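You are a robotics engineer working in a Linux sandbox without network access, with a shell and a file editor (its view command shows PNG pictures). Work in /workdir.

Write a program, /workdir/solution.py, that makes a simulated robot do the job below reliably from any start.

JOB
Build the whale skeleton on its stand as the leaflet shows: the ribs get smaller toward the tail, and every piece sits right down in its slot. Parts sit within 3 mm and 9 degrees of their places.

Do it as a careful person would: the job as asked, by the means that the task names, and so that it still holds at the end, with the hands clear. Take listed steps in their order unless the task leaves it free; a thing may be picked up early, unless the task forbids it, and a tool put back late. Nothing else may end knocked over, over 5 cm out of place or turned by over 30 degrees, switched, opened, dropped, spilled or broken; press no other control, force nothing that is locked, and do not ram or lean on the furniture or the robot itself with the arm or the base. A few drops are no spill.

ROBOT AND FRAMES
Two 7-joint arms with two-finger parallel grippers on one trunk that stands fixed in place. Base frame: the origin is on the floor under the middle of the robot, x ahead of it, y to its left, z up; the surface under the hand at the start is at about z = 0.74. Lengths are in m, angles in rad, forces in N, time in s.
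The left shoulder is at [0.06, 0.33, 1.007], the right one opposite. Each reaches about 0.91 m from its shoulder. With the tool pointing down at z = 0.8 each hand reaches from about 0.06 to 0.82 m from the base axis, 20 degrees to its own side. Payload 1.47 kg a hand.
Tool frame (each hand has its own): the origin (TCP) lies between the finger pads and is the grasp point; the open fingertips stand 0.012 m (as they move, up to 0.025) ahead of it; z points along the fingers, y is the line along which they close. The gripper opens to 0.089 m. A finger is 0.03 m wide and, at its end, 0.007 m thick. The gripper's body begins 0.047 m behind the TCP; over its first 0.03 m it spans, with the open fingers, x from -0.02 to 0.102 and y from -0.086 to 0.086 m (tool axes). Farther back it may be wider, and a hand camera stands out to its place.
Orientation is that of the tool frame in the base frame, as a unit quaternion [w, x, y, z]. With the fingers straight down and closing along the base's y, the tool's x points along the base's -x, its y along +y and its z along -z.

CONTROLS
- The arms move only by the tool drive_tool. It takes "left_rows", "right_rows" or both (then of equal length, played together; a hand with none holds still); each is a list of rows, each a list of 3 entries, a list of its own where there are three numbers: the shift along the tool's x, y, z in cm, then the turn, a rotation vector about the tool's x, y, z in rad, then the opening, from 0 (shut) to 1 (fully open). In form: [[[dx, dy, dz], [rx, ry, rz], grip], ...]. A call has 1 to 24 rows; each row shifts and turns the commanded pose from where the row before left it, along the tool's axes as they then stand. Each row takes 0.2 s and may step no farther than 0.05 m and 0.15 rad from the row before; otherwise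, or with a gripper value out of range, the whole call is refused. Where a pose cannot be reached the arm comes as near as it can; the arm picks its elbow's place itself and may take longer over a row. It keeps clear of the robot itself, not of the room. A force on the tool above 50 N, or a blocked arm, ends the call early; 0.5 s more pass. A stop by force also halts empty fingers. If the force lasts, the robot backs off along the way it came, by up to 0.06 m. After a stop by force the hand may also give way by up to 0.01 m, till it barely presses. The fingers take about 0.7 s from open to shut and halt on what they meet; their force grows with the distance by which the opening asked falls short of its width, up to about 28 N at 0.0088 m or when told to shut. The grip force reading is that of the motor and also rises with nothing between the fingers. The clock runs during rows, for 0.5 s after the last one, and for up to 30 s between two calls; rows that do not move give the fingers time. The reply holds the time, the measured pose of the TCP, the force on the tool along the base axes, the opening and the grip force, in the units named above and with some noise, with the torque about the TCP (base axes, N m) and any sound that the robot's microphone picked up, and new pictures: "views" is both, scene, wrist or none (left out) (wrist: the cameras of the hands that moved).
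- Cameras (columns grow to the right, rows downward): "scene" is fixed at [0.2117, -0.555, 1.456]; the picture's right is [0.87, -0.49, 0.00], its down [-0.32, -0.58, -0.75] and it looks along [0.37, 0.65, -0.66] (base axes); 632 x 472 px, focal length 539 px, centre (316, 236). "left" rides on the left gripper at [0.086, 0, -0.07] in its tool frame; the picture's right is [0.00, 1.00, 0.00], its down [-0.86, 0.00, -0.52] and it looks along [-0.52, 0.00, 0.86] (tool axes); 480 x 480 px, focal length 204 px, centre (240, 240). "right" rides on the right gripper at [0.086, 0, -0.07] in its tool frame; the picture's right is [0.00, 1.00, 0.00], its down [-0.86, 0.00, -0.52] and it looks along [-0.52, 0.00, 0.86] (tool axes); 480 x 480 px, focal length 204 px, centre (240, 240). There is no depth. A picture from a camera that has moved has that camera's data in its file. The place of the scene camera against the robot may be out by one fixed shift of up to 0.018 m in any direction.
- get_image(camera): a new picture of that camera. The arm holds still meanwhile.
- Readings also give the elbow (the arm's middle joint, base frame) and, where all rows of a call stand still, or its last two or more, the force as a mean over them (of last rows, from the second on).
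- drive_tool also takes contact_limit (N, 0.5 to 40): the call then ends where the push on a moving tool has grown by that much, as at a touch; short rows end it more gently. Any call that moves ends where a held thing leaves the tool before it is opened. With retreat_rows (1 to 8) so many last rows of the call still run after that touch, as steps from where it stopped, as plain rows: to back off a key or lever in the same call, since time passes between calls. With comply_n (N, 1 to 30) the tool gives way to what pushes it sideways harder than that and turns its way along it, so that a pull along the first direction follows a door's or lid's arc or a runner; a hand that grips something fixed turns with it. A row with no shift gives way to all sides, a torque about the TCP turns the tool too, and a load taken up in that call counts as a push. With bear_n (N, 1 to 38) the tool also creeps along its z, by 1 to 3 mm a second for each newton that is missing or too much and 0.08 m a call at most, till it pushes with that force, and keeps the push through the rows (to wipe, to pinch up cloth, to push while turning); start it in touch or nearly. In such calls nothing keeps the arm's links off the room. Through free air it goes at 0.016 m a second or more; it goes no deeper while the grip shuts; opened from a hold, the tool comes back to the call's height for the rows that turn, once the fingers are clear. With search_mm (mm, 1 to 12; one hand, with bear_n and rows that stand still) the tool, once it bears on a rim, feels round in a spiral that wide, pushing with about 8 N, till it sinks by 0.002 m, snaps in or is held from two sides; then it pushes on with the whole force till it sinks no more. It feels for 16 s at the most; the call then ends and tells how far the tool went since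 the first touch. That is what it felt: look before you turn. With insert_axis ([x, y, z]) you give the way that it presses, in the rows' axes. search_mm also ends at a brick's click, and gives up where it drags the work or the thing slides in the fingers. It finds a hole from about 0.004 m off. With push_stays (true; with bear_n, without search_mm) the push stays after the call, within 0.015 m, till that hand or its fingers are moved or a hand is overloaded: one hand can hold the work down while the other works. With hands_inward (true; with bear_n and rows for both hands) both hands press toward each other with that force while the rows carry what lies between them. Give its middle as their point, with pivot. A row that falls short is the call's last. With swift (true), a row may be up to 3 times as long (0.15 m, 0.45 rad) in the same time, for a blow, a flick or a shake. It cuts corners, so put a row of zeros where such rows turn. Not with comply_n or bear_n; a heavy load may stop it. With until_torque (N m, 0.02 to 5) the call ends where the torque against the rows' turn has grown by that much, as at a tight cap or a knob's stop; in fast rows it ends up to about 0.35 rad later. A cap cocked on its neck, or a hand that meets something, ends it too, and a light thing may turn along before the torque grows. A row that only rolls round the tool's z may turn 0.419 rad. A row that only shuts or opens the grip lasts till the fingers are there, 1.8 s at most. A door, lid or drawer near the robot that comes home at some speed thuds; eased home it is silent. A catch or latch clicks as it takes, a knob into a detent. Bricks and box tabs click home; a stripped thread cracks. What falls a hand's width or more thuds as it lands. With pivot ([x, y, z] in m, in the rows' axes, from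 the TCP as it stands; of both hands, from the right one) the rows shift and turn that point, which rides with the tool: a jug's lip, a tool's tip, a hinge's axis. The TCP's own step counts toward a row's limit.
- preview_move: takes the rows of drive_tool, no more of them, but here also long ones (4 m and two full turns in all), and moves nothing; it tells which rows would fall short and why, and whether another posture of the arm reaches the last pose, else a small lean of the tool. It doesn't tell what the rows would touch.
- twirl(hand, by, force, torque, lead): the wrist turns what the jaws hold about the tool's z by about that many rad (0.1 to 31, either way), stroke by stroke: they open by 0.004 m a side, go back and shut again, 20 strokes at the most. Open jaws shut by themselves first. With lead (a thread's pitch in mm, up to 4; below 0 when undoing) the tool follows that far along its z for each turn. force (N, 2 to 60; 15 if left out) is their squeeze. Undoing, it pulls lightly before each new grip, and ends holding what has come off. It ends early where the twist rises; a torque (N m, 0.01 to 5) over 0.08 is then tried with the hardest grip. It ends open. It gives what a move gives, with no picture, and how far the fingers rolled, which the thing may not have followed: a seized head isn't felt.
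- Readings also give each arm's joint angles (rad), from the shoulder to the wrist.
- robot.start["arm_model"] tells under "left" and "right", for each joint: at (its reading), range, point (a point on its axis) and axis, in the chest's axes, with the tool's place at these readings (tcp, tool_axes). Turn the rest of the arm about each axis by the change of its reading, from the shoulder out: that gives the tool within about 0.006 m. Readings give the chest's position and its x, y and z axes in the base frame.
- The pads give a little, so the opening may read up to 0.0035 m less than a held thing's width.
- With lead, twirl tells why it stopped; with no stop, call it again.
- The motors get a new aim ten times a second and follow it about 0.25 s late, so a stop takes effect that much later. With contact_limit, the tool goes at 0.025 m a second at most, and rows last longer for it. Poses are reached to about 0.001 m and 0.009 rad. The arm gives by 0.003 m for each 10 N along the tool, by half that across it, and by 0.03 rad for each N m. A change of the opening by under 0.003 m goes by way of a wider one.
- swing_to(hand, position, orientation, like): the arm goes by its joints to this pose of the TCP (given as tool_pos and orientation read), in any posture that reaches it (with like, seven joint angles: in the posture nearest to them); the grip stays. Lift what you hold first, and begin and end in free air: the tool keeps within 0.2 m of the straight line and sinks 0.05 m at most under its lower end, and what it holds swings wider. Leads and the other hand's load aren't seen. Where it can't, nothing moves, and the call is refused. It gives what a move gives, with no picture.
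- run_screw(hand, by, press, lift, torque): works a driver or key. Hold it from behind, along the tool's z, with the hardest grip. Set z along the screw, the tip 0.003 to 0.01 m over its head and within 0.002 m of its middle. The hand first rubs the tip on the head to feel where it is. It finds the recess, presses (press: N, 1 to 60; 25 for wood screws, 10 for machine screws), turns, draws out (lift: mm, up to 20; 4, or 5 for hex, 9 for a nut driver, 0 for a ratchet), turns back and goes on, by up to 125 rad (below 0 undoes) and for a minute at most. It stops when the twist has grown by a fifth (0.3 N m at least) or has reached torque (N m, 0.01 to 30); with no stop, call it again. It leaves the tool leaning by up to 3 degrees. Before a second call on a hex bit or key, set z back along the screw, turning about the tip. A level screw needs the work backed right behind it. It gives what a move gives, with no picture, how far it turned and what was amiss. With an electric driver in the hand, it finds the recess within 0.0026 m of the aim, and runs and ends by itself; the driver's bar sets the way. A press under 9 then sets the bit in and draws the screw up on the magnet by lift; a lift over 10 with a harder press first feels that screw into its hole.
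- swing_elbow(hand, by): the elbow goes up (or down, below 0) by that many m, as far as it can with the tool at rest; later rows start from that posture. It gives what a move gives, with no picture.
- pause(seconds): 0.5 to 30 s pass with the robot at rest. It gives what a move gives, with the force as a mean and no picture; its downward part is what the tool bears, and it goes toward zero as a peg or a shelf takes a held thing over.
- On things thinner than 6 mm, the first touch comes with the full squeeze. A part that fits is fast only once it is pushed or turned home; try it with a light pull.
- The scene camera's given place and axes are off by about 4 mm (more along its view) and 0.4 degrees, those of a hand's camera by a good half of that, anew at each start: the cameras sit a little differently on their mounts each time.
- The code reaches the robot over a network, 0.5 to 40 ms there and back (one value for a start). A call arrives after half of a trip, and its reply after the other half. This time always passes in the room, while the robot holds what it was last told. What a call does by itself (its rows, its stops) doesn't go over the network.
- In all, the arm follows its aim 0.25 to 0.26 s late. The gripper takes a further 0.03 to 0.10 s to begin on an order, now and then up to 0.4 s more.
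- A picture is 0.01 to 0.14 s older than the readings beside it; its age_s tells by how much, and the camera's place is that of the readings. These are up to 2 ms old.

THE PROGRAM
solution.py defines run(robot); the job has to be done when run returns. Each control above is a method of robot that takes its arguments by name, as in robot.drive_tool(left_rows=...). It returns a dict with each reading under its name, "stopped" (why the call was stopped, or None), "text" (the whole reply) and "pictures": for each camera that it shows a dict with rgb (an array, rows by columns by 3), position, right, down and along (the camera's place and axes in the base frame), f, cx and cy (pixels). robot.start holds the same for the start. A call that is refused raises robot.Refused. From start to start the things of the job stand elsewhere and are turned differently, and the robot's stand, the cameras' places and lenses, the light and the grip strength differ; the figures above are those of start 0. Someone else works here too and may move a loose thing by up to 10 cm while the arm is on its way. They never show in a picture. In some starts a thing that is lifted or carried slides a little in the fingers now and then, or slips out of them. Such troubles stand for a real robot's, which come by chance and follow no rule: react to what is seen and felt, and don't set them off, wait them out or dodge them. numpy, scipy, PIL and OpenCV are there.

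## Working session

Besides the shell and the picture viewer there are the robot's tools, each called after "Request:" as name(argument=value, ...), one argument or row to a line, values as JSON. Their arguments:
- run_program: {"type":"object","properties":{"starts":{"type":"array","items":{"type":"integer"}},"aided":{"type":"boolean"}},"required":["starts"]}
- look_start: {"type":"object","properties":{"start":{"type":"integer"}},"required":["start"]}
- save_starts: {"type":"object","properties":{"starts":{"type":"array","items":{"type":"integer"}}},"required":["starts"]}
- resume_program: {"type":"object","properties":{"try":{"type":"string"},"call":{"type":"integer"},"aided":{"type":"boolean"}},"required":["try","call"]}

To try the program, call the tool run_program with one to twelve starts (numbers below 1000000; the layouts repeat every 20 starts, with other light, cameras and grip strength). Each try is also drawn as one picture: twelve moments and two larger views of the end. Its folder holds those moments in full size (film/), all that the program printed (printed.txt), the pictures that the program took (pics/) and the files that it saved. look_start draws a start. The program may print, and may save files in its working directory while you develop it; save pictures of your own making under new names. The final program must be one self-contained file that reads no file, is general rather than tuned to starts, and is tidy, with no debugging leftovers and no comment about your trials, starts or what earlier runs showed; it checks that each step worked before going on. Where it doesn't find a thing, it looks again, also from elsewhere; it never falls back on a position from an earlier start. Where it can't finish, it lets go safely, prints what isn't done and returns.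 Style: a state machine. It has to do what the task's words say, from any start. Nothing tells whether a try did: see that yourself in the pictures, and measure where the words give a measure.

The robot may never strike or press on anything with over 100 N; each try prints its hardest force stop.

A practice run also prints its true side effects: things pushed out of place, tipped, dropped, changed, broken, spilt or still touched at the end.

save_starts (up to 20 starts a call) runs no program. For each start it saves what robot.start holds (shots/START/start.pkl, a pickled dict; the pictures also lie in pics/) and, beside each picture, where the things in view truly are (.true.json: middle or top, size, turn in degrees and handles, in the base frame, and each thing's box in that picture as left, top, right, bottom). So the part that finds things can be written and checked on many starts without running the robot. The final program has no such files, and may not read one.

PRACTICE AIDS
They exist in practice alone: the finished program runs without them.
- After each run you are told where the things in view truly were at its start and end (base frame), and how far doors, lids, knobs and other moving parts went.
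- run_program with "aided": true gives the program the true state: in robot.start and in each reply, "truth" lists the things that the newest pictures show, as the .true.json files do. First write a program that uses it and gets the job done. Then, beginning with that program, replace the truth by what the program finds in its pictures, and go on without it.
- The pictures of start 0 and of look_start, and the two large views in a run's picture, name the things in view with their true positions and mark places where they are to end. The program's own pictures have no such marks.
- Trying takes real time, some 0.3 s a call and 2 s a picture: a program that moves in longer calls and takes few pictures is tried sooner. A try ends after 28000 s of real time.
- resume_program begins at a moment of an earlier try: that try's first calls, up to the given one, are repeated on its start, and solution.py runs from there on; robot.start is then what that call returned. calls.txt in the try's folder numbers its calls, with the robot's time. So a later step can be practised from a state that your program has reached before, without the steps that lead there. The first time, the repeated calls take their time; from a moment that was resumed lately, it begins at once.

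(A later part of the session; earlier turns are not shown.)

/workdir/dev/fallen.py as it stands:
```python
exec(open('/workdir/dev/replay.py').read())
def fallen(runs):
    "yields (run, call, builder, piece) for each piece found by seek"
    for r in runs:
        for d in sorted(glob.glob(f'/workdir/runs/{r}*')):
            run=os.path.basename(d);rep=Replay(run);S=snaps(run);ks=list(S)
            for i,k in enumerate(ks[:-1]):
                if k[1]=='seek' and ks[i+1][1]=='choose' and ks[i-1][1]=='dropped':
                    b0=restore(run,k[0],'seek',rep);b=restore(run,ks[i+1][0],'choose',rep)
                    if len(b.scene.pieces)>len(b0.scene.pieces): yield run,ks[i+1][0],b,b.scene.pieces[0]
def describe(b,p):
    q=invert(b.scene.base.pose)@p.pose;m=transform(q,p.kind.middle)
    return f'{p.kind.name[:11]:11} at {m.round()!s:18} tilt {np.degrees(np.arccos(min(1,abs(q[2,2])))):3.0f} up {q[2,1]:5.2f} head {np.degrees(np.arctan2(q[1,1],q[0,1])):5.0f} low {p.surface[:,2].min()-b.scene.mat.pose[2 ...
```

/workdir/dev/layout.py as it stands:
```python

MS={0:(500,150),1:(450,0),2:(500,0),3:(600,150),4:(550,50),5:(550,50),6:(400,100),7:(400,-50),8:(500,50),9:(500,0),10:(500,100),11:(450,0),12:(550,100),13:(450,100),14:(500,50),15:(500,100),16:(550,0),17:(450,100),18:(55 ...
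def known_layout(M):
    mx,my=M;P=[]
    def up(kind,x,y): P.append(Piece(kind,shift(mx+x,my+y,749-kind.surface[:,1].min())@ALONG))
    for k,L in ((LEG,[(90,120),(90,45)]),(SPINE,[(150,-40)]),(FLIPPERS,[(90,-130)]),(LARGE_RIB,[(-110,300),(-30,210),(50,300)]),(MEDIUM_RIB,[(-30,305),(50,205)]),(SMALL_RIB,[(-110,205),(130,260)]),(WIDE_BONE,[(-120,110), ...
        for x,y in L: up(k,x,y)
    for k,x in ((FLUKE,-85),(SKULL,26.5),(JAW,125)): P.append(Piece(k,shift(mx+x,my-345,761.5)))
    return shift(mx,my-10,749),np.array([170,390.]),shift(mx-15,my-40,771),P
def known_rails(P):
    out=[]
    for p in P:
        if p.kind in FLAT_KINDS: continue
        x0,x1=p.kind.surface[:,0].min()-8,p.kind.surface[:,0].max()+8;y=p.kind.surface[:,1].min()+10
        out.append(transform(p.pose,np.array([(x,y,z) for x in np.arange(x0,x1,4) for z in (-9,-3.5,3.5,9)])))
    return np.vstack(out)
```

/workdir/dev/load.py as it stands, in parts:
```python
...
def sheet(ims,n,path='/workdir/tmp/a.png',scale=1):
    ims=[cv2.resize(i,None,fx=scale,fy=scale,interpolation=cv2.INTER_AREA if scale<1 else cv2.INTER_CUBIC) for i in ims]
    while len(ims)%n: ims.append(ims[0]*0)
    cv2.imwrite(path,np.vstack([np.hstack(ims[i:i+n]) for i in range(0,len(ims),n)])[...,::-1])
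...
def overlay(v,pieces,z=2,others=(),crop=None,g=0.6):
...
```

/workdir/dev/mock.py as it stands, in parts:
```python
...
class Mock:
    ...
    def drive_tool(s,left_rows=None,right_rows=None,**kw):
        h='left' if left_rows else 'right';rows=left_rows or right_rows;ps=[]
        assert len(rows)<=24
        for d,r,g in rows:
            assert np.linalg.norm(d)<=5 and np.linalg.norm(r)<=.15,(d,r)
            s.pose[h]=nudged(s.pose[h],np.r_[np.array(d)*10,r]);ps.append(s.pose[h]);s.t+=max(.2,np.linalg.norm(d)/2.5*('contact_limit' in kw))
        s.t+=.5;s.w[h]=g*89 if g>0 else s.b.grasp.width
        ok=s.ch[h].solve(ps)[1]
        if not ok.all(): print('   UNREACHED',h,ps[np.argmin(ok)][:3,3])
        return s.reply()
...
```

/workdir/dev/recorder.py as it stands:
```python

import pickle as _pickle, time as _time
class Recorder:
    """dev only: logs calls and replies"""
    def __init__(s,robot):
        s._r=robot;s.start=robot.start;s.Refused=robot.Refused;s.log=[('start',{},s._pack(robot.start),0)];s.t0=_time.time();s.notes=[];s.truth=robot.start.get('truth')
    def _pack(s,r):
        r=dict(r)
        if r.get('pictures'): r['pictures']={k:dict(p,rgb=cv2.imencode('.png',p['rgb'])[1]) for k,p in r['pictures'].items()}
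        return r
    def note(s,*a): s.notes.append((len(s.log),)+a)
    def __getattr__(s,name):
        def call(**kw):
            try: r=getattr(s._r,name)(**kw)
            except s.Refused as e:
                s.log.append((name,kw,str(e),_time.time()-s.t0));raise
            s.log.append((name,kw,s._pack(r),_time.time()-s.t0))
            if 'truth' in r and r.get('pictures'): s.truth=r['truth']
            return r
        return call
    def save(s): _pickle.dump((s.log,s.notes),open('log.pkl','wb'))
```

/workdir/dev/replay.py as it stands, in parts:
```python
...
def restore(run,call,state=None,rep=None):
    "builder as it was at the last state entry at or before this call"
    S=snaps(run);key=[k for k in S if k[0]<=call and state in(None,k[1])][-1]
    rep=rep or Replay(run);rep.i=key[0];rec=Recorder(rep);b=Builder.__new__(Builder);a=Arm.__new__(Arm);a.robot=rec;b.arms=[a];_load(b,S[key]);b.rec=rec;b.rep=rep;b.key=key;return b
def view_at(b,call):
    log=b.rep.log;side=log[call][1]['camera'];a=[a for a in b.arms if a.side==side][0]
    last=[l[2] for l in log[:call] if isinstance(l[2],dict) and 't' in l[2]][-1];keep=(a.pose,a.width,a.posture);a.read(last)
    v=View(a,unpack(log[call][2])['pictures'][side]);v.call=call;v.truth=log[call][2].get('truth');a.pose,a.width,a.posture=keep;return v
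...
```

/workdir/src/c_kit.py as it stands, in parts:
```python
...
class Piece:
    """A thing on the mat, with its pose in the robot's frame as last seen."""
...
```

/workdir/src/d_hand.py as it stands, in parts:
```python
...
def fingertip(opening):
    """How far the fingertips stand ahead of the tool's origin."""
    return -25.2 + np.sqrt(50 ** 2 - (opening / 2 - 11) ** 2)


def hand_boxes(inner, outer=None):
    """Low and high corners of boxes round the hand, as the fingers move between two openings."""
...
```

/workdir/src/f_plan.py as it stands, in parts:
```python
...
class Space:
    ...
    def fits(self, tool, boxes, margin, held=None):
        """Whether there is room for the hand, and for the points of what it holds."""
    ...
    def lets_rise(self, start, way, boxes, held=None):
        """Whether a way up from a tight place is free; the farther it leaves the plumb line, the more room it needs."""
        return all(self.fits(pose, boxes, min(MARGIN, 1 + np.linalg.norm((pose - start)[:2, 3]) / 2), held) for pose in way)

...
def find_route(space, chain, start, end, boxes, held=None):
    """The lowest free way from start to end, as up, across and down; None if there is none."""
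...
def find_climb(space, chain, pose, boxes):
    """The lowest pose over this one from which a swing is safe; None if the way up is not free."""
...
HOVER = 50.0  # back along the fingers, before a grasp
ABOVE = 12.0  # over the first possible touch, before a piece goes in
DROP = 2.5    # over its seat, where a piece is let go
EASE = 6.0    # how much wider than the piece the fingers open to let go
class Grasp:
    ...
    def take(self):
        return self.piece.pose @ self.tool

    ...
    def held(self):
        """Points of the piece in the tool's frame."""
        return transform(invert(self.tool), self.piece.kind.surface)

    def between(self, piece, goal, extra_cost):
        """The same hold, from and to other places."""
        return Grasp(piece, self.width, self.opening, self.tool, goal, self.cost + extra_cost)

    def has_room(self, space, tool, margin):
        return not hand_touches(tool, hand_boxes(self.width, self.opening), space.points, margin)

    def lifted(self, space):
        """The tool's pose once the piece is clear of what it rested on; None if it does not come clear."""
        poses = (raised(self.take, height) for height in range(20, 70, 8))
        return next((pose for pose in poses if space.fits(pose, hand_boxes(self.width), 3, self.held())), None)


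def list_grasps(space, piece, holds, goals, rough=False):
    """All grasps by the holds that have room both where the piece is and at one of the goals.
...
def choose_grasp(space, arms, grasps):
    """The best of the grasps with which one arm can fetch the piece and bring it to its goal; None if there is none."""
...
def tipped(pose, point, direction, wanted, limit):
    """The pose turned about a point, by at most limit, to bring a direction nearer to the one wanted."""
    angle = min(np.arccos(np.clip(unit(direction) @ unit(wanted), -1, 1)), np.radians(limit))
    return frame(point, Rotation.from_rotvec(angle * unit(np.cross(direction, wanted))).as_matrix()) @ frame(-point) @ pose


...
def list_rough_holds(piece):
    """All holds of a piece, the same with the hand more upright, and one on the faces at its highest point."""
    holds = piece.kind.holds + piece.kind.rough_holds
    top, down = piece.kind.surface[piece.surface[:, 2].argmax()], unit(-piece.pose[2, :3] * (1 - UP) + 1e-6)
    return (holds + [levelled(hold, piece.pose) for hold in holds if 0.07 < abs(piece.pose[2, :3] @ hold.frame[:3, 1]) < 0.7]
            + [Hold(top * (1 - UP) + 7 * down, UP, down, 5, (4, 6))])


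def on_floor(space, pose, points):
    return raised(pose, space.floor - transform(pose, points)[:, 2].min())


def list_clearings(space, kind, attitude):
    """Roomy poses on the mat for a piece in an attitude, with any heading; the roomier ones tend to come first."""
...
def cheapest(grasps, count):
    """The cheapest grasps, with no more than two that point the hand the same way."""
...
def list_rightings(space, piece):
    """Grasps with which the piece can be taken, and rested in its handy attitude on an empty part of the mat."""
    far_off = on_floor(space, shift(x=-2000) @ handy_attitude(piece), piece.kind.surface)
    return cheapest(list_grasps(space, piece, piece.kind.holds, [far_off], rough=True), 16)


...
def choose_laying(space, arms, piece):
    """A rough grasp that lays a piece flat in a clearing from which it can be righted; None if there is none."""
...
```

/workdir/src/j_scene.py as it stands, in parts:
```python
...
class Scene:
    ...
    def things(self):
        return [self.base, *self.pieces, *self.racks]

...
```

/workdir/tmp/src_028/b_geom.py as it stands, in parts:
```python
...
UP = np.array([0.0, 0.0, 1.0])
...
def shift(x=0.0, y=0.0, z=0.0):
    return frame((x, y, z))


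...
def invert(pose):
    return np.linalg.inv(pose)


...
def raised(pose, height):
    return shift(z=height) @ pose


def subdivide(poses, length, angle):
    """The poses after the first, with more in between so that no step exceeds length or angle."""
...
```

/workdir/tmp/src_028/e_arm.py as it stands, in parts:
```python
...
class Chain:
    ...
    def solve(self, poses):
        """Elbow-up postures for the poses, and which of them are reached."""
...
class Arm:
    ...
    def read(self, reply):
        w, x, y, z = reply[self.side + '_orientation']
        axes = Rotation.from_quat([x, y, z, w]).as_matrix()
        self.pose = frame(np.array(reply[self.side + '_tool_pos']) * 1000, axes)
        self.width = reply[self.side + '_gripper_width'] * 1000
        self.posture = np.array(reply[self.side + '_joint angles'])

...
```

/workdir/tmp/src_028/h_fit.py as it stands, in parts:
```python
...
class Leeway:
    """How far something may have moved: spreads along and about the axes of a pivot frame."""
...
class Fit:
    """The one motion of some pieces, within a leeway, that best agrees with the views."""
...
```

```bash
cd /workdir && sed -i "s/s.w\[h\]=g\*89 if g>0 else s.b.grasp.width/s.w[h]=max(g*89,s.b.grasp.width if s.b.grasp and s.b.arm.side==h else 0)/" dev/mock.py && cat > tmp/r5.py <<'EOF'
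exec(open('/workdir/dev/fallen.py').read())
only=sys.argv[1:]
for run,call,b,p in fallen(['031']):
    if f'{run[-3:]}:{call}' not in only: continue
    space=b.scene.space(p);piece=p;arms=b.arms;print(run,call,describe(b,p))
    kind, normal = piece.kind, piece.pose[:3, 2] * np.copysign(1, piece.pose[2, 2])
    flat, release = (tipped(piece.pose, piece.middle, normal, UP, limit) for limit in (90, 35))
    allp=list_grasps(space, piece, list_rough_holds(piece), [raised(release, 300)], rough=True)
    pinches = cheapest(allp, 40)
    rightings = list_rightings(space, Piece(kind, on_floor(space, shift(x=-2000) @ flat, kind.surface)))
    C=list_clearings(space, kind, flat)
    print(' pinches',len(allp),len(pinches),'rightings',len(rightings),'clearings',len(C))
    why=collections.Counter()
    for g in pinches:
        ok=[a for a in b.arms if a.chain.solve([g.take,g.take@shift(z=-HOVER)])[1].all() and -a.sign*g.take[1,3]<290]
        why['reach' if not ok else 'lift' if g.lifted(space) is None else 'climb' if all(find_climb(space,a.chain,g.take@shift(z=-HOVER),hand_boxes(g.opening)) is None for a in ok) else 'ok']+=1
    print(' ',dict(why))
    n=0
    for pose in C[:40]:
        there = [grasp.between(Piece(kind, pose), pose, 0) for grasp in rightings]
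        roomy=[grasp for grasp in there if grasp.has_room(space, grasp.take, 12)]
        onward = choose_grasp(space, arms, roomy);n+=bool(onward)
    print('  onward',n,'of 40')
EOF
time python3 tmp/r5.py 112:569 107:617 100:383 111:1051 103:676 111:613 112:649 107:684 2>&1 | cut -c1-200
```

```text
031_start100 383 medium rib  at [ 19. 163.  -6.]   tilt  20 up  0.34 head   -86 low  -0.2
 pinches 78 22 rightings 16 clearings 150
  {'ok': 8, 'climb': 6, 'reach': 6, 'lift': 2}
  onward 24 of 40
031_start103 676 narrow tail at [-85.  66. -14.]   tilt  14 up -0.22 head   -32 low   1.0
 pinches 0 0 rightings 12 clearings 150
  {}
  onward 12 of 40
031_start107 617 wide tail b at [-79. -69. -15.]   tilt  14 up -0.15 head    25 low   0.2
 pinches 16 12 rightings 16 clearings 150
  {'ok': 12}
  onward 12 of 40
031_start107 684 wide tail b at [-89.  71. -11.]   tilt  25 up -0.33 head   -49 low  -0.4
 pinches 29 13 rightings 16 clearings 150
  {'lift': 13}
  onward 13 of 40
031_start111 613 wide tail b at [-86. -74. -13.]   tilt  13 up -0.22 head    -4 low   0.5
 pinches 0 0 rightings 16 clearings 150
  {}
  onward 17 of 40
031_start111 1051 skull       at [  54. -256.   -7.] tilt  13 up  0.19 head   -57 low   0.5
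 pinches 662 40 rightings 16 clearings 150
  {'ok': 40}
  onward 10 of 40
031_start112 569 wide tail b at [-82. 149. -13.]   tilt  12 up -0.20 head     0 low   1.1
 pinches 6 6 rightings 16 clearings 150
  {'ok': 6}
  onward 24 of 40
031_start112 649 narrow tail at [-89.  75. -13.]   tilt  16 up -0.28 head    -1 low   1.3
 pinches 0 0 rightings 12 clearings 150
  {}
  onward 12 of 40
real	1m22.245s
user	1m21.412s
sys	0m0.987s
```

```bash
cd /workdir && cat > tmp/r6.py <<'EOF'
exec(open('/workdir/dev/fallen.py').read())
only=sys.argv[1:]
cg=choose_grasp
def dbg(space,arms,grasps):
    if not grasps or grasps[0].piece is not P: return cg(space,arms,grasps)
    why=collections.Counter()
    for g in grasps[:150]:
        for arm in arms:
            st=[g.take,g.put,g.take@shift(z=-HOVER),raised(g.put,g.piece.kind.depth+25)]
            ok=arm.chain.solve(st)[1];ac=max(-arm.sign*s[1,3] for s in st)
            if not ok.all() or ac>=290: why[arm.side,'reach',tuple(ok*1),ac>=290]+=1;continue
            depth, releasing = g.piece.kind.depth, hand_boxes(g.width, g.width + EASE)
            l=g.lifted(space)
            if l is None: r='lift'
            elif find_climb(space, arm.chain, g.take @ shift(z=-HOVER), hand_boxes(g.opening)) is None: r='climb'
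            elif not all(space.fits(raised(g.put, height), releasing, 0.5) for height in np.arange(DROP, depth + 30, 8)): r='put'
            elif not find_route(space, arm.chain, l, raised(g.put, depth + ABOVE), hand_boxes(g.width), g.held()):
                r='route'+str((space.lets_rise(l,subdivide([l,raised(l,120)],10,5),hand_boxes(g.width),g.held()),space.fits(raised(l,120),hand_boxes(g.width),9,g.held())))
            else: r='OK'
            why[arm.side,r]+=1
    print(len(grasps),dict(why));return cg(space,arms,grasps)
choose_grasp=dbg
for run,call,b,p in fallen(['031']):
    if f'{run[-3:]}:{call}' not in only: continue
    P=p;print(run,call,describe(b,p));print(choose_laying(b.scene.space(p),b.arms,p))
EOF
time python3 tmp/r6.py 112:569 107:617 100:383 111:1051 2>&1 | sed 's/np.int64//g;s/np.True_/T/g;s/np.False_/F/g' | cut -c1-900
```

```text
031_start100 383 medium rib  at [ 19. 163.  -6.]   tilt  20 up  0.34 head   -86 low  -0.2
79 {('left', 'lift'): 3, ('right', 'lift'): 3, ('left', 'route(False, True)'): 26, ('right', 'reach', ((0), (1), (0), (1)), F): 76, ('left', 'climb'): 24, ('left', 'reach', ((1), (0), (1), (0)), F): 12, ('left', 'reach', ((1), (0), (0), (0)), F): 4, ('left', 'reach', ((1), (1), (0), (1)), F): 6, ('left', 'reach', ((0), (1), (0), (1)), F): 4}
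None
031_start107 617 wide tail b at [-79. -69. -15.]   tilt  14 up -0.15 head    25 low   0.2
None
031_start111 1051 skull       at [  54. -256.   -7.] tilt  13 up  0.19 head   -57 low   0.5
47 {('left', 'reach', ((0), (0), (0), (0)), T): 47, ('right', 'OK'): 44, ('right', 'reach', ((1), (0), (1), (1)), F): 3}
<__main__.Grasp object at 0x7f4f785e45f0>
031_start112 569 wide tail b at [-82. 149. -13.]   tilt  12 up -0.20 head     0 low   1.1
2 {('left', 'OK'): 2, ('right', 'OK'): 2}
<__main__.Grasp object at 0x7f4f78a35310>
real	0m52.696s
user	0m51.950s
sys	0m0.862s
```

```bash
cd /workdir && grep -H "SETBACK" runs/02[458]_*/trace.txt | cut -c1-210
```

```text
runs/025_start20/trace.txt:   !! SETBACK the piece does not go in -> align tcp [485.3  46.9 892.2] q [ 27.  12.   7. 114.  -2.  53.  36.]
runs/025_start20/trace.txt:   !! SETBACK the piece does not go in -> align tcp [486.8  49.7 886.6] q [ 26.  13.   7. 115.  -2.  52.  35.]
runs/025_start20/trace.txt:   !! SETBACK the piece does not go in -> align tcp [481.5  49.1 891.1] q [ 27.  12.   7. 116.  -2.  53.  35.]
runs/025_start20/trace.txt:   !! SETBACK the piece does not go in -> align tcp [490.7  49.6 891.6] q [ 26.  13.   7. 114.  -2.  53.  35.]
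runs/025_start20/trace.txt:   !! SETBACK the piece does not go in -> align tcp [479.7  49.3 890.7] q [ 26.  11.   8. 117.  -1.  52.  35.]
runs/025_start20/trace.txt:   !! SETBACK the piece does not go in -> align tcp [484.6 154.6 941.5] q [  0.  -1.  22. 122.   1.  58. 112.]
runs/025_start21/trace.txt:   !! SETBACK the stand is not where it was -> find_stand tcp [433.7  90.1 903.2] q [ 27.  23.  25. 100. -10.  59. 145.]
runs/025_start21/trace.txt:   !! SETBACK the stand is not where it was -> find_stand tcp [436.8  92.3 906.1] q [ 18.  25.  35.  99. -16.  61. 149.]
runs/025_start21/trace.txt:   !! SETBACK the stand is not where it was -> find_stand tcp [435.4  94.1 897.1] q [ 25.  22.  25. 103.  -7.  55. 142.]
runs/025_start21/trace.txt:   !! SETBACK the stand is not where it was -> find_stand tcp [434.6  92.6 905.6] q [ 25.  21.  25. 102.  -7.  56. 143.]
runs/025_start21/trace.txt:   !! SETBACK the stand is not where it was -> find_stand tcp [436.1  92.5 897.2] q [ 23.  19.  26. 109.  -2.  47. 138.]
runs/025_start21/trace.txt:   !! SETBACK the stand is not where it was -> put_back tcp [436.8  92.8 905.3] q [ 22.  19.  26. 108.  -2.  48. 137.]
runs/025_start21/trace.txt:   !! SETBACK the arm fell short -> blocked tcp [ 478.4 -359.7  789.5] q [ -6.  10.  -1. 138.  17.  35.  68.]
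runs/025_start21/trace.txt:   !! SETBACK the stand is not where it was -> find_stand tcp [436.   93.9 904.8] q [ 28.  23.  24.  99. -11.  59. 146.]
runs/025_start23/trace.txt:   !! SETBACK the piece is not in the fingers as it should be -> put_back tcp [585.1 118.2 909.9] q [ 19.  18.  -1. 105.  19.  54.  96.]
runs/025_start26/trace.txt:   !! SETBACK the piece left the fingers -> dropped tcp [508.2 326.1 996.2] q [ -1.  -5.   2. 118.   0.  67.   9.]
runs/028_start37/trace.txt:   !! SETBACK the piece left the fingers -> dropped tcp [ 413.3 -212.5  897.3] q [  16.  -13.    3.  143.    1.   50. -125.]
runs/028_start37/trace.txt:   !! SETBACK the piece left the fingers -> dropped tcp [512.2 -51.3 936.3] q [ 25.  13.   8. 106.  -2.  61. 122.]
runs/028_start37/trace.txt:   !! SETBACK no grasp brings the piece to its place -> give_up tcp [ 522.  -108.8  852.8] q [ 25.  16.   1. 116.  -0.  47.  11.]
runs/028_start38/trace.txt:   !! SETBACK the piece left the fingers -> dropped tcp [583.7  -0.7 892.2] q [26. 33.  8. 84. -4. 63. 76.]
runs/028_start38/trace.txt:   !! SETBACK the piece left the fingers -> dropped tcp [423.9 109.3 966.5] q [50. 19.  1. 92. -0. 68. 50.]
```

```bash
cd /workdir && grep -H "SETBACK" runs/031_*/trace.txt | grep -v "TEST DROP" | cut -c1-200 | sed 's/runs\/031_start//;s/trace.txt//' | awk '{$1=$1};1' | cut -c1-150
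```

```text
100/: !! SETBACK the arm fell short -> blocked tcp [373.1 166.6 985.5] q [ 25. -23. 2. 137. 1. 67. 116.]
100/: !! SETBACK the arm fell short -> blocked tcp [525.5 163.9 991.3] q [ 22. 4. -2. 108. 0. 68. 95.]
100/: !! SETBACK no missing piece is here -> choose tcp [564.4 351.4 932. ] q [ -4. 8. 2. 113. -1. 59. 13.]
100/: !! SETBACK no missing piece is here -> choose tcp [555.6 -90.1 934.3] q [ 25. 17. 1. 101. -1. 63. 11.]
100/: !! SETBACK no missing piece is here -> choose tcp [564.5 123.1 933.8] q [ 25. 16. -3. 102. 1. 62. 7.]
100/: !! SETBACK no missing piece is here -> choose tcp [557.3 369.6 931.8] q [ -2. 8. -3. 114. 1. 59. 10.]
100/: !! SETBACK no missing piece is here -> choose tcp [ 562. -106.4 935.5] q [ 23. 17. 2. 101. -1. 63. 10.]
100/: !! SETBACK no missing piece is here -> choose tcp [562.5 117.2 933.4] q [ 25. 16. -2. 102. 1. 62. 37.]
100/: !! SETBACK no missing piece is here -> choose tcp [564.4 344. 933.7] q [ 3. 9. -4. 112. 1. 59. -17.]
100/: !! SETBACK no missing piece is here -> choose tcp [ 564. -127.1 932.9] q [ 12. 16. 11. 103. -3. 62. 54.]
100/: !! SETBACK no missing piece is here -> choose tcp [563.6 113.3 933.4] q [ 24. 17. -0. 102. 0. 62. 23.]
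103/: !! SETBACK there is no way home -> blocked tcp [586. 233.1 987.5] q [ 39. 52. 5. 45. 20. 63. -54.]
107/: !! SETBACK the arm fell short -> blocked tcp [ 266.7 168.4 1059.8] q [-24. -26. 94. 107. -14. 59. -82.]
107/: !! SETBACK the arm fell short -> blocked tcp [ 267.2 168.3 1059.6] q [-53. -7. 133. 105. -37. 68. -66.]
107/: !! SETBACK the arm fell short -> blocked tcp [ 267.2 168.3 1059.6] q [-53. -7. 133. 105. -37. 68. -66.]
107/: !! SETBACK the arm fell short -> blocked tcp [ 267.2 168.3 1059.6] q [-53. -7. 133. 105. -37. 68. -66.]
107/: !! SETBACK the arm fell short -> blocked tcp [ 267.2 168.3 1059.6] q [-53. -7. 133. 105. -37. 68. -66.]
107/: !! SETBACK the arm fell short -> blocked tcp [ 267.2 168.3 1059.6] q [-53. -7. 133. 105. -37. 68. -66.]
107/: !! SETBACK the arm fell short -> blocked tcp [ 267.2 168.3 1059.6] q [-53. -7. 133. 105. -37. 68. -66.]
107/: !! SETBACK the arm fell short -> blocked tcp [ 267.2 168.3 1059.6] q [-53. -7. 133. 105. -37. 68. -66.]
107/: !! SETBACK the arm fell short -> blocked tcp [ 267.2 168.3 1059.6] q [-53. -7. 133. 105. -37. 68. -66.]
111/: !! SETBACK the piece does not go in -> align tcp [434.9 -15.3 946.4] q [ 26. 9. 17. 110. -2. 61. -45.]
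111/: !! SETBACK the piece does not go in -> align tcp [435.6 -14.6 947.5] q [ 26. 8. 17. 111. -1. 60. -47.]
111/: !! SETBACK the piece does not go in -> align tcp [434.9 -16.4 947.7] q [ 25. 8. 17. 112. -1. 59. -47.]
111/: !! SETBACK the piece does not go in -> align tcp [435.5 -13.1 948.5] q [ 25. 7. 17. 113. -0. 58. -48.]
111/: !! SETBACK the piece does not go in -> align tcp [434.8 -14.4 946.4] q [ 25. 7. 18. 113. 0. 58. -48.]
111/: !! SETBACK the piece does not go in -> put_back tcp [435.7 -13.2 947.4] q [ 25. 7. 18. 113. 0. 58. -48.]
111/: !! SETBACK no missing piece is here -> choose tcp [ 383.2 -163.3 934.2] q [ 28. -18. -0. 141. -0. 57. 13.]
111/: !! SETBACK no missing piece is here -> choose tcp [ 374. -133.5 855.8] q [ 31. -9. 1. 147. 0. 42. 32.]
```

```bash
cd /workdir && grep -n -B8 -A8 "fell short" runs/031_start107/trace.txt | head -60 | cut -c1-220; cat tmp/x2.py
```

```text
282-    pic 332 l [304.8 214.4 852.8] err [-0.7  -0.21  0.25] w17.8
283-    pic 336 l [323.1 260.8 852.7] err [-0.14  0.45  0.15] w17.8
284-    pic 340 l [315.8 255.6 852.3] err [-0.25 -0.23 -0.25] w17.8
285-      fit seek         medium rib v8 s 1.07 n1591 [-0.2   0.07 -0.72] [-0.12 -0.39  0.2 ]
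286-   LIES medium rib at [-63.01 344.47  -9.35] tilt 1 low 9.9
287-[340 558s] choose 
288-[340 558s] approach medium rib in notch 5
289-      right cost 3.59 lean 45 45 yaw -180 90 w 12 open 26 tool [ -0.    21.53 -25.66] at [321.71 254.56 761.84]
290:   !! SETBACK the arm fell short -> blocked tcp [ 266.7  168.4 1059.8] q [-24. -26.  94. 107. -14.  59. -82.]
291-[346 573s] blocked 
292-   LIES medium rib at [-63.01 344.47  -9.35] tilt 1 low 9.9
293-[347 574s] choose 
294-[347 574s] approach medium rib in notch 5
295-      right cost 3.56 lean 30 60 yaw -180 90 w 12 open 26 tool [ -0.    19.94 -26.49] at [321.71 254.56 761.84]
296:   !! SETBACK the arm fell short -> blocked tcp [ 267.2  168.3 1059.6] q [-53.  -7. 133. 105. -37.  68. -66.]
297-[349 577s] blocked 
298-   LIES medium rib at [-63.01 344.47  -9.35] tilt 1 low 9.9
299-[350 578s] choose 
300-[350 578s] approach medium rib in notch 5
301-      right cost 3.64 lean 45 45 yaw -180 90 w 12 open 26 tool [ -0.    27.37 -25.84] at [321.71 254.56 761.84]
302:   !! SETBACK the arm fell short -> blocked tcp [ 267.2  168.3 1059.6] q [-53.  -7. 133. 105. -37.  68. -66.]
303-[352 580s] blocked 
304-   LIES medium rib at [-63.01 344.47  -9.35] tilt 1 low 9.9
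305-[353 581s] choose 
306-[353 581s] approach medium rib in notch 5
307-      right cost 3.72 lean 30 60 yaw -180 90 w 12 open 26 tool [ -0.    19.94 -26.49] at [321.71 254.56 761.84]
308:   !! SETBACK the arm fell short -> blocked tcp [ 267.2  168.3 1059.6] q [-53.  -7. 133. 105. -37.  68. -66.]
309-[355 583s] blocked 
310-   LIES medium rib at [-63.01 344.47  -9.35] tilt 1 low 9.9
311-[356 584s] choose 
312-[356 584s] approach medium rib in notch 5
313-      right cost 3.61 lean 45 45 yaw -180 90 w 12 open 26 tool [ -0.    27.37 -25.84] at [321.71 254.56 761.84]
314:   !! SETBACK the arm fell short -> blocked tcp [ 267.2  168.3 1059.6] q [-53.  -7. 133. 105. -37.  68. -66.]
315-[358 586s] blocked 
316-   LIES medium rib at [-63.01 344.47  -9.35] tilt 1 low 9.9
317-[359 587s] choose 
318-[359 587s] approach medium rib in notch 5
319-      right cost 3.71 lean 45 45 yaw -180 90 w 12 open 26 tool [ -0.    21.53 -25.66] at [321.71 254.56 761.84]
320:   !! SETBACK the arm fell short -> blocked tcp [ 267.2  168.3 1059.6] q [-53.  -7. 133. 105. -37.  68. -66.]
321-[361 589s] blocked 
322-   LIES medium rib at [-63.01 344.47  -9.35] tilt 1 low 9.9
323-[362 590s] choose 
324-[362 590s] approach medium rib in notch 5
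325-      right cost 4.05 lean 30 60 yaw -180 90 w 12 open 26 tool [ -0.    19.94 -26.49] at [321.71 254.56 761.84]
326:   !! SETBACK the arm fell short -> blocked tcp [ 267.2  168.3 1059.6] q [-53.  -7. 133. 105. -37.  68. -66.]
327-[364 592s] blocked 
328-   LIES medium rib at [-63.01 344.47  -9.35] tilt 1 low 9.9
329-[365 593s] choose 
330-[365 593s] approach medium rib in notch 5
331-      right cost 3.83 lean 45 45 yaw -180 90 w 12 open 26 tool [ -0.    21.53 -25.66] at [321.71 254.56 761.84]
332:   !! SETBACK the arm fell short -> blocked tcp [ 267.2  168.3 1059.6] q [-53.  -7. 133. 105. -37.  68. -66.]
333-[367 595s] blocked 
334-   LIES medium rib at [-63.01 344.47  -9.35] tilt 1 low 9.9
335-[368 596s] choose 
336-[368 596s] approach medium rib in notch 5
337-      right cost 3.61 lean 45 45 yaw -180 90 w 12 open 26 tool [ -0.    27.37 -25.84] at [321.71 254.56 761.84]
338:   !! SETBACK the arm fell short -> blocked tcp [ 267.2  168.3 1059.6] q [-53.  -7. 133. 105. -37.  68. -66.]
339-SKIP medium rib in notch 5
340-[370 598s] choose 
341-[370 598s] approach medium rib in notch 6
exec(open('/workdir/dev/load.py').read())
import sys
run=sys.argv[1];lo,hi=int(sys.argv[2]),int(sys.argv[3])
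log,_=getlog(run)
for i in range(lo,hi+1):
    n,kw,r,_t=log[i]
    if n=='get_image': print(i,'pic');continue
    if isinstance(r,str): print(i,n,'REFUSED',r);continue
    side=kw.get('hand') or [k for k in kw if 'rows' in k][0][:-5]
    rows=kw.get(side+'_rows',[])
    P=rpose(r,side)
    extra=[l for l in r['text'].split('\n') if not l.startswith(('t:','left_','right_','chest','left j','right j'))]
    print(i,n,len(rows),'sum',np.round(np.sum([x[0] for x in rows],0)*10,1) if rows else '',{k:v for k,v in kw.items() if 'rows' not in k and k not in('like','position','orientation')},f"t{r['t']}",P[:3,3],'yaw %.1f lean %.1f'%(lean_and_yaw(P)[1],lean(P)),'F',r[side+'_force'],'w',r[side+'_gripper_width'],'q',np.round(np.degrees(r[side+'_joint angles']),1),' '.join(extra)[:400])
```

```bash
cd /workdir && python3 tmp/x2.py 031_start107 341 350 | cut -c1-620; grep -n -B3 -A3 "fell short" runs/031_start100/trace.txt | cut -c1-200;
```

```text
341 drive_tool 5 sum [  -0.     0.  -133.7] {} t561.5 [315.1 255.6 986.6] yaw -15.2 lean 0.1 F [0.0, -0.3, 0.0] w 0.0178 q [ 15.  -42.9   1.1 149.6   0.7  73.3   0.4] 
342 swing_to 0 sum  {'hand': 'left'} t563.3 [ 349.5  529.9 1060. ] yaw -0.1 lean 0.0 F [-0.8, -0.2, 0.6] w 0.0178 q [-33.1 -24.8  -1.2 125.6  -0.5  79.2 -34.2] 
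343 drive_tool 2 sum [0. 0. 0.] {} t564.2 [ 349.7  529.3 1060. ] yaw -0.2 lean 0.1 F [0.5, 0.4, -0.5] w 0.0178 q [-33.  -24.8  -1.2 125.7  -0.6  79.2 -34.2] 
344 swing_to REFUSED it found no way there; nothing moved
345 drive_tool 24 sum [ 268.8 -288.2  -12.1] {} t569.9 [ 295.5  -78.1 1059.8] yaw 103.7 lean 26.2 F [-1.3, 0.0, 0.2] w 0.0257 q [ 11.6 -50.8  35.6 142.3  11.2  61.9 -66.4] 
346 drive_tool 24 sum [342.4 218.   95.3] {} t573.0 [ 266.7  168.4 1059.8] yaw 160.4 lean 40.2 F [0.2, 0.8, 0.0] w 0.0257 q [-24.1 -25.9  93.5 106.5 -14.2  59.5 -81.6] right hand out of reach, approached as far as the arm can: row 13 (row 13: the arm would meet the other arm; short by 0.009 m and 0.035 rad)
347 swing_elbow 0 sum  {'hand': 'right', 'by': 0.3} t574.4 [ 267.2  168.3 1059.9] yaw 160.3 lean 40.2 F [0.4, 0.2, -0.1] w 0.0257 q [-53.2  -7.1 133.  104.7 -37.6  67.8 -66.2] right hand out of reach, approached as far as the arm can: row 1
348 swing_to REFUSED it found no way there; nothing moved
349 drive_tool 16 sum [131.6  86.8 197.7] {} t576.6 [ 267.2  168.3 1059.6] yaw 160.4 lean 40.2 F [-0.6, 0.2, -0.2] w 0.0257 q [-53.1  -7.1 132.8 104.7 -37.5  67.8 -66.3] right hand out of reach, approached as far as the arm can: row 2 (row 2: the arm would meet the other arm; short by 0.017 m and 0.07 rad)
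350 swing_elbow 0 sum  {'hand': 'right', 'by': 0.3} t577.5 [ 267.2  168.3 1059.6] yaw 160.4 lean 40.2 F [-0.7, -0.4, 1.0] w 0.0257 q [-53.1  -7.1 132.8 104.7 -37.5  67.8 -66.3] right hand out of reach, approached as far as the arm can: row 1
683-      fit find_piece   narrow tai v4 s 0.32 n166  [ 4.94  0.12 -2.39] [-3.98 48.93 -3.95] at [340.59 111.31 758.36]
684-      fit find_piece   narrow tai v6 s 0.22 n241  [ 5.83 -0.81 -4.07] [11.78 18.56  2.96] at [341.16 170.32 758.17]
685-    pic 859 l [371.1 170.4 848.1] err [ 1.26 -0.97 -1.16] w18.0
686:   !! SETBACK the arm fell short -> blocked tcp [373.1 166.6 985.5] q [ 25. -23.   2. 137.   1.  67. 116.]
687-[860 1387s] blocked 
688-   LIES narrow tail bone at [-96.78  68.74 -11.55] tilt 0 low 7.7
689-[861 1388s] choose 
--
691-[861 1388s] choose 
692-[861 1388s] seek 
693-    pic 863 l [526.5 164.4 935.7] err [-1.63  5.47  1.72] w18.0
694:   !! SETBACK the arm fell short -> blocked tcp [525.5 163.9 991.3] q [ 22.   4.  -2. 108.   0.  68.  95.]
695-[864 1394s] blocked 
696-[865 1394s] choose 
697-[865 1394s] seek 
```

```bash
cd /workdir && n=$(grep -n "does not go in" runs/031_start111/trace.txt | head -1 | cut -d: -f1); sed -n "$((n-24)),$((n+26))p" runs/031_start111/trace.txt | cut -c1-200; python3 tmp/x2.py 031_start100 858 866 | cut -c1-420
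```

```text
    pic 320 l [452.1 289.  848. ] err [1.56 0.22 1.  ] w18.3
      fit seek         medium rib v8 s 1.06 n1523 [ 0.06  0.07 -0.09] [ 0.17 -0.37 -0.04]
   LIES medium rib at [ 22.08 317.32 -14.26] tilt 11 low 0.6
[320 523s] choose 
[320 523s] approach medium rib in notch 5
      left cost 0.52 lean 0 0 yaw -0 -90 w 12 open 26 tool [ 0.   36.47  8.  ] at [419.62 305.2  790.84]
    pic 322 l [412.  306.  885.8] err [-0.09  1.06  0.28] w25.9
      fit approach     medium rib v1 s 0.65 n115  [ 2.91 -0.14 -0.2 ] [-0.05  0.25 -0.02]
[322 529s] grip 
[325 535s] lift 
    pic 327 l [415.6 305.4 862.7] err [-0.   0.4 -0.3] w12.1
      fit see_held     medium rib v1 s 0.53 n195  [-0.35 -0.01  1.23] [ 0.01 -0.67 -0.03]
[327 537s] carry 
[329 544s] align 
    pic 330 l [434.2 -15.4 945.6] err [-0.43 -0.81 -1.48] w12.1
      fit see_held     medium rib v1 s 0.67 n184  [ 0.04 -0.02 -0.3 ] [ 0.01 -0.02  0.  ]
      fit follow_stand base       v1 s 0.79 n644  [ 0.34 -0.09  0.01] [ 0.   -0.    0.03]
      fit tilt         large rib  v1 s 0.82 n341  [-0.    0.05  0.16] [-0.05  0.02 -0.01]
      fit tilt         large rib  v1 s 0.82 n340  [-0.01  0.07  0.14] [ 0.19 -0.05 -0.01]
      fit take_aim     large rib  v1 s 0.81 n340  [-0.01  0.03  0.01] [ 0.    0.   -0.01]
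[330 544s] insert 
    [332] ledge 24 ok held-seat [ 0.15  0.42 26.59] -> [-0.05 -0.58 16.59] goal-seat [-0.01  0.03]
    [334] ledge 14 ok held-seat [ 0.35  0.52 16.59] -> [ 0.15 -1.38 12.59] goal-seat [-0.01  0.03]
    [337] ledge 10 MISS held-seat [ 0.05 -0.48 11.49] -> [ 0.65 -1.28  8.19] goal-seat [-0.01  0.03]
   !! SETBACK the piece does not go in -> align tcp [434.9 -15.3 946.4] q [ 26.   9.  17. 110.  -2.  61. -45.]
[338 556s] align 
    pic 339 l [434.9 -15.3 946.4] err [ 0.64 -0.97 -0.38] w12.1
      fit see_held     medium rib v1 s 0.74 n190  [-0.59  0.06  1.19] [-0.01 -1.16  0.07]
      fit follow_stand base       v1 s 0.76 n650  [-0.29  0.1   0.01] [ 0.   -0.   -0.01]
      fit tilt         large rib  v1 s 0.81 n343  [-0.    0.04  0.1 ] [ 0.08 -0.17  0.01]
      fit tilt         large rib  v1 s 0.81 n344  [ 0.03  0.05 -0.  ] [ 0.13 -0.21  0.01]
      fit take_aim     large rib  v1 s 0.81 n344  [-0.02  0.03  0.01] [ 0. -0.  0.]
[339 556s] insert 
    [344] ledge 24 ok held-seat [-0.37  0.46 26.09] -> [-0.57  0.06 17.49] goal-seat [-0.02  0.03]
    [346] ledge 14 ok held-seat [-0.27 -0.44 16.49] -> [ 0.53 -0.14 12.69] goal-seat [-0.02  0.03]
    [348] ledge 10 MISS held-seat [-0.27 -0.64 11.89] -> [ 0.23 -0.54  7.09] goal-seat [-0.02  0.03]
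   !! SETBACK the piece does not go in -> align tcp [435.6 -14.6 947.5] q [ 26.   8.  17. 111.  -1.  60. -47.]
[349 570s] align 
    pic 350 l [435.6 -14.6 947.5] err [ 1.41 -0.76 -0.44] w12.1
      fit see_held     medium rib v1 s 0.74 n189  [0.02 0.02 0.1 ] [ 0.06 -0.63 -0.02]
      fit follow_stand base       v1 s 0.79 n643  [ 0.3  -0.14  0.01] [-0.    0.    0.02]
      fit tilt         large rib  v1 s 0.82 n352  [0.03 0.04 0.05] [-0.04 -0.05 -0.01]
      fit tilt         large rib  v1 s 0.82 n353  [0.02 0.04 0.05] [ 0.06 -0.07 -0.01]
      fit take_aim     large rib  v1 s 0.82 n350  [0.02 0.04 0.01] [-0.   -0.   -0.01]
[350 570s] insert 
    [352] ledge 24 ok held-seat [ 0.18 -0.23 27.37] -> [ 0.28 -0.23 15.67] goal-seat [0.02 0.04]
    [354] ledge 14 ok held-seat [ 0.38 -0.23 16.87] -> [ 0.38  0.37 12.47] goal-seat [0.02 0.04]
    [356] ledge 10 MISS held-seat [ 0.38  0.37 12.67] -> [ 0.38 -2.24  6.99] goal-seat [0.02 0.04]
   !! SETBACK the piece does not go in -> align tcp [434.9 -16.4 947.7] q [ 25.   8.  17. 112.  -1.  59. -47.]
[357 582s] align 
    pic 358 l [434.9 -16.4 947.7] err [ 1.21 -1.91 -0.31] w12.1
858 drive_tool 6 sum [  0.    0.  138.8] {} t1385.3 [371.1 170.4 848.1] yaw 89.9 lean 0.1 F [0.1, -1.4, -0.1] w 0.018 q [ 23.9 -11.8   3.3 151.2   1.1  40.5 116.2] 
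859 pic
860 drive_tool 5 sum [   0.     0.  -138.8] {} t1387.0 [373.1 166.6 985.5] yaw 89.9 lean 0.3 F [-0.1, 0.2, -0.1] w 0.018 q [ 25.  -23.5   2.3 136.9   1.   66.5 116.5] 
861 swing_elbow 0 sum  {'hand': 'left', 'by': 0.3} t1387.8 [373.1 166.8 985.5] yaw 89.9 lean 0.1 F [-0.3, 0.6, 0.6] w 0.018 q [ 24.9 -23.5   2.2 136.8   1.   66.5 116.5] left hand out of reach, approached as far as the arm can: row 1
862 drive_tool 14 sum [ 10.2 154.5  51.9] {} t1392.5 [526.5 164.4 935.7] yaw 75.1 lean 0.5 F [0.1, 0.2, 0.4] w 0.018 q [ 21.7   6.9  -2.1 113.9   0.1  59.8  94.6] 
863 pic
864 drive_tool 3 sum [ -0.    0.  -54.1] {} t1393.7 [525.5 163.9 991.3] yaw 75.1 lean 0.5 F [-0.2, 0.8, 0.1] w 0.018 q [ 21.6   4.1  -2.  108.    0.   68.4  94.7] 
865 swing_elbow 0 sum  {'hand': 'left', 'by': 0.3} t1394.5 [525.5 163.9 991.2] yaw 75.1 lean 0.5 F [-0.3, 0.6, 0.2] w 0.018 q [ 21.6   4.1  -2.  107.9   0.   68.4  94.7] left hand out of reach, approached as far as the arm can: row 1
866 drive_tool 18 sum [218.5 -53.5  57.9] {} t1398.7 [530.6 388.7 930.8] yaw 75.2 lean 0.4 F [0.3, 0.1, 0.0] w 0.018 q [  7.    3.1 -14.5 119.6   1.3  57.3  67.1] 
```

```bash
cd /workdir && cat > tmp/r7.py <<'EOF'
exec(open('/workdir/dev/replay.py').read())
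run=sys.argv[1];ims=[]
for call in map(int,sys.argv[2:]):
    b=restore(run,call-1);v=view_at(b,call);a=v.arm;g=b.grasp
    held=Piece(g.piece.kind,v.tool@invert(g.tool));pads=v.tool@shift(z=fingertip(g.width)-6)
    for sw in (0.45,1.5,3,8):
        f=Fit([v],[held],Leeway(pads,(0.6,.15,2.5),(.3,sw,.3)),b.scene.things())
        print(call,b.key,sw,f's {f.score:.2f} n {f.count}',f.deviation[:3],np.degrees(f.deviation[3:]),'doubt',f.doubt[:3],np.degrees(f.doubt[3:]),'abs tilt',np.degrees(np.arcsin(f.pose[2,2])).round(1))
    ims.append(overlay(v,[Piece(held.kind,f.pose)],z=3,crop=480))
sheet(ims,3)
EOF
python3 tmp/r7.py 031_start111 327 330 358 2>&1 | cut -c1-200; cat dev/load.py
```

```text
327 (325, 'lift') 0.45 s 0.49 n 194 [-0.03 -0.06  0.68] [ 0.06 -0.26 -0.04] doubt [0.39 0.1  0.48] [0.18 0.31 0.25] abs tilt 0.8
327 (325, 'lift') 1.5 s 0.71 n 192 [ 0.48 -0.02  0.64] [ 0.18 -3.37 -0.08] doubt [0.41 0.09 0.49] [0.15 0.28 0.21] abs tilt 3.9
327 (325, 'lift') 3 s 0.71 n 191 [ 0.67 -0.03  0.42] [ 0.19 -3.54 -0.11] doubt [0.4  0.09 0.48] [0.14 0.28 0.21] abs tilt 4.1
327 (325, 'lift') 8 s 0.71 n 193 [ 0.7  -0.03  0.38] [ 0.19 -3.59 -0.11] doubt [0.4  0.09 0.48] [0.14 0.28 0.21] abs tilt 4.1
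330 (329, 'align') 0.45 s 0.71 n 187 [-0.58  0.05  1.01] [-0.09 -1.05  0.06] doubt [0.41 0.09 0.51] [0.18 0.31 0.24] abs tilt 1.2
330 (329, 'align') 1.5 s 0.73 n 193 [ 0.63 -0.01 -0.46] [ 0.1  -2.65  0.03] doubt [0.42 0.09 0.5 ] [0.16 0.28 0.22] abs tilt 2.8
330 (329, 'align') 3 s 0.77 n 187 [ 0.75 -0.01 -0.6 ] [ 0.11 -2.76  0.03] doubt [0.42 0.09 0.5 ] [0.16 0.28 0.22] abs tilt 2.9
330 (329, 'align') 8 s 0.74 n 193 [ 0.79 -0.01 -0.65] [ 0.11 -2.8   0.02] doubt [0.43 0.09 0.5 ] [0.16 0.28 0.22] abs tilt 2.9
358 (357, 'align') 0.45 s 0.74 n 189 [ 0.31  0.   -0.39] [ 0.06 -0.36 -0.06] doubt [0.41 0.09 0.5 ] [0.16 0.26 0.23] abs tilt 0.3
358 (357, 'align') 1.5 s 0.74 n 191 [ 0.64  0.   -0.8 ] [ 0.03 -0.65 -0.02] doubt [0.45 0.09 0.53] [0.16 0.29 0.23] abs tilt 0.6
358 (357, 'align') 3 s 0.74 n 191 [ 0.66  0.   -0.81] [ 0.03 -0.67 -0.02] doubt [0.46 0.09 0.54] [0.16 0.29 0.23] abs tilt 0.7
358 (357, 'align') 8 s 0.74 n 191 [ 0.71  0.01 -0.89] [ 0.02 -0.7  -0.01] doubt [0.45 0.09 0.53] [0.16 0.29 0.22] abs tilt 0.7
import glob,pickle,time,sys,os
for _f in sorted(glob.glob('/workdir/src/[a-y]_*.py')): exec(compile(open(_f).read(),_f,'exec'))
exec(open('/workdir/dev/layout.py').read())
np.set_printoptions(suppress=True,precision=2,linewidth=200)
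def unpack(r):
    if isinstance(r,dict) and r.get('pictures'):
        r=dict(r);r['pictures']={k:dict(p,rgb=cv2.imdecode(p['rgb'],1)) for k,p in r['pictures'].items()}
    return r
def getlog(run): return pickle.load(open(glob.glob(f'/workdir/runs/{run}*')[0]+'/log.pkl','rb'))
def rpose(r,h):
    w,x,y,z=r[h+'_orientation'];return frame(np.array(r[h+'_tool_pos'])*1000,Rotation.from_quat([x,y,z,w]).as_matrix())
def pics(run):
    "list of dicts: tag, side, picture, last reply, piece note, truth"
    log,notes=getlog(run);out=[];piece=None
    for n in notes:
        if n[1]=='piece': piece=n[2:]
        if n[1]=='pic':
            i=n[0]-1;last=[l[2] for l in log[:i] if isinstance(l[2],dict) and 't' in l[2]][-1]
            out.append(dict(i=i,tag=n[2],side=n[3],raw=log[i][2],last=last,piece=piece,truth=log[i][2].get('truth')))
    return out,log[0][2],notes
def rgb_of(p): return cv2.imdecode(p['raw']['pictures'][p['side']]['rgb'],1)
def bright(im,g=0.7): return (255*(im/255.)**g).astype(np.uint8)
def sheet(ims,n,path='/workdir/tmp/a.png',scale=1):
    ims=[cv2.resize(i,None,fx=scale,fy=scale,interpolation=cv2.INTER_AREA if scale<1 else cv2.INTER_CUBIC) for i in ims]
    while len(ims)%n: ims.append(ims[0]*0)
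    cv2.imwrite(path,np.vstack([np.hstack(ims[i:i+n]) for i in range(0,len(ims),n)])[...,::-1])
class FakeArm:
    def __init__(s,side): s.side=side;s.mount=np.zeros(7)
class Data:
    def __init__(s,run):
        s.P,s.start,s.notes=pics(run);s.arms={h:FakeArm(h) for h in ('left','right')};s.cache={}
        s.M=[n[2] for n in s.notes if n[1]=='M'][0]
        s.mat,s.half,s.base,s.pieces=known_layout(s.M)
    def idx(s,*tags): return [k for k,p in enumerate(s.P) if p['tag'] in tags]
    def view(s,k):
        if k not in s.cache:
            p=s.P[k];a=s.arms[p['side']];a.pose=rpose(p['last'],a.side);a.width=p['last'][a.side+'_gripper_width']*1000
            s.cache[k]=View(a,dict(p['raw']['pictures'][a.side],rgb=rgb_of(p)))
        return s.cache[k]
def overlay(v,pieces,z=2,others=(),crop=None,g=0.6):
    im=cv2.resize(bright(v.rgb,g),None,fx=z,fy=z,interpolation=cv2.INTER_CUBIC);allp=[]
    for p in pieces:
        A,B,n1,n2=p.kind.edges;eye=transform(invert(p.pose),v.camera()[:3,3])
        f1=((eye-A)*n1).sum(1)>0;f2=((eye-A)*n2).sum(1)>0
        for a,b,s1,s2,m1,m2 in zip(A,B,f1,f2,n1,n2):
            if not(s1!=s2 or (s1 and m1@m2<0.6)): continue
            X=transform(p.pose,np.linspace(a,b,int(np.linalg.norm(b-a)*1.0)+2));X=X[v.sees(X,list(pieces)+list(others))]
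            uv=(v.project(X)*z).astype(int);im[uv[:,1],uv[:,0]]=(255,0,0) if s1!=s2 else (0,120,255);allp.append(uv)
    if crop:
        u=np.vstack(allp) if allp and sum(map(len,allp)) else np.array([[240*z,240*z]]);c=np.clip((u.min(0)+u.max(0))//2,crop//2,480*z-crop//2);im=im[c[1]-crop//2:c[1]+crop//2,c[0]-crop//2:c[0]+crop//2]
    return im
def prep(D):
    for side,a in D.arms.items():
        v=[D.view(k) for k in D.idx('overview') if D.P[k]['side']==side][0];t=tones(v.rgb)[:380].reshape(-1,3);a.mat_tone=np.median(t[(t[:,0]<-0.15)&(t[:,2]>3.5)],axis=0)
    base=Piece(BASE,D.base@shift(1.5,-1,1.5)@turn('z',0.7));V=[D.view(k) for k in D.idx('cal','survey')]
    q=calibrate(V,list(D.arms.values()),base);D.fitbase=base;return q
def dev6(a,b):
    s=offset(frame(a[:3,3],a[:3,:3]),b);return np.r_[b[:3,3]-a[:3,3],np.degrees(a[:3,:3]@s[3:])]
def state_at(D,k):
    "pieces as the blind run believed them at picture k: (others incl. base and rails, current piece at its rack, note)"
    i=D.P[k]['i'];ps=[Piece(p.kind,p.pose) for p in D.pieces];cur=None;note=None;R=[rails_of(p) for p in ps if p.kind not in FLAT_KINDS]
    for n in D.notes:
        if n[0]>i+1: break
        if n[1]=='piece' and n[0]<=i:
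            if cur is not None and cur in ps: cur.pose=note[5];cur.step=note[2]
            cur=min(ps,key=lambda p:np.abs(p.pose-n[3]).sum());note=n
        if n[1]=='lost' and cur in ps: ps.remove(cur)
    return [p for p in ps if p is not cur]+[D.fitbase]+R,cur,note
```

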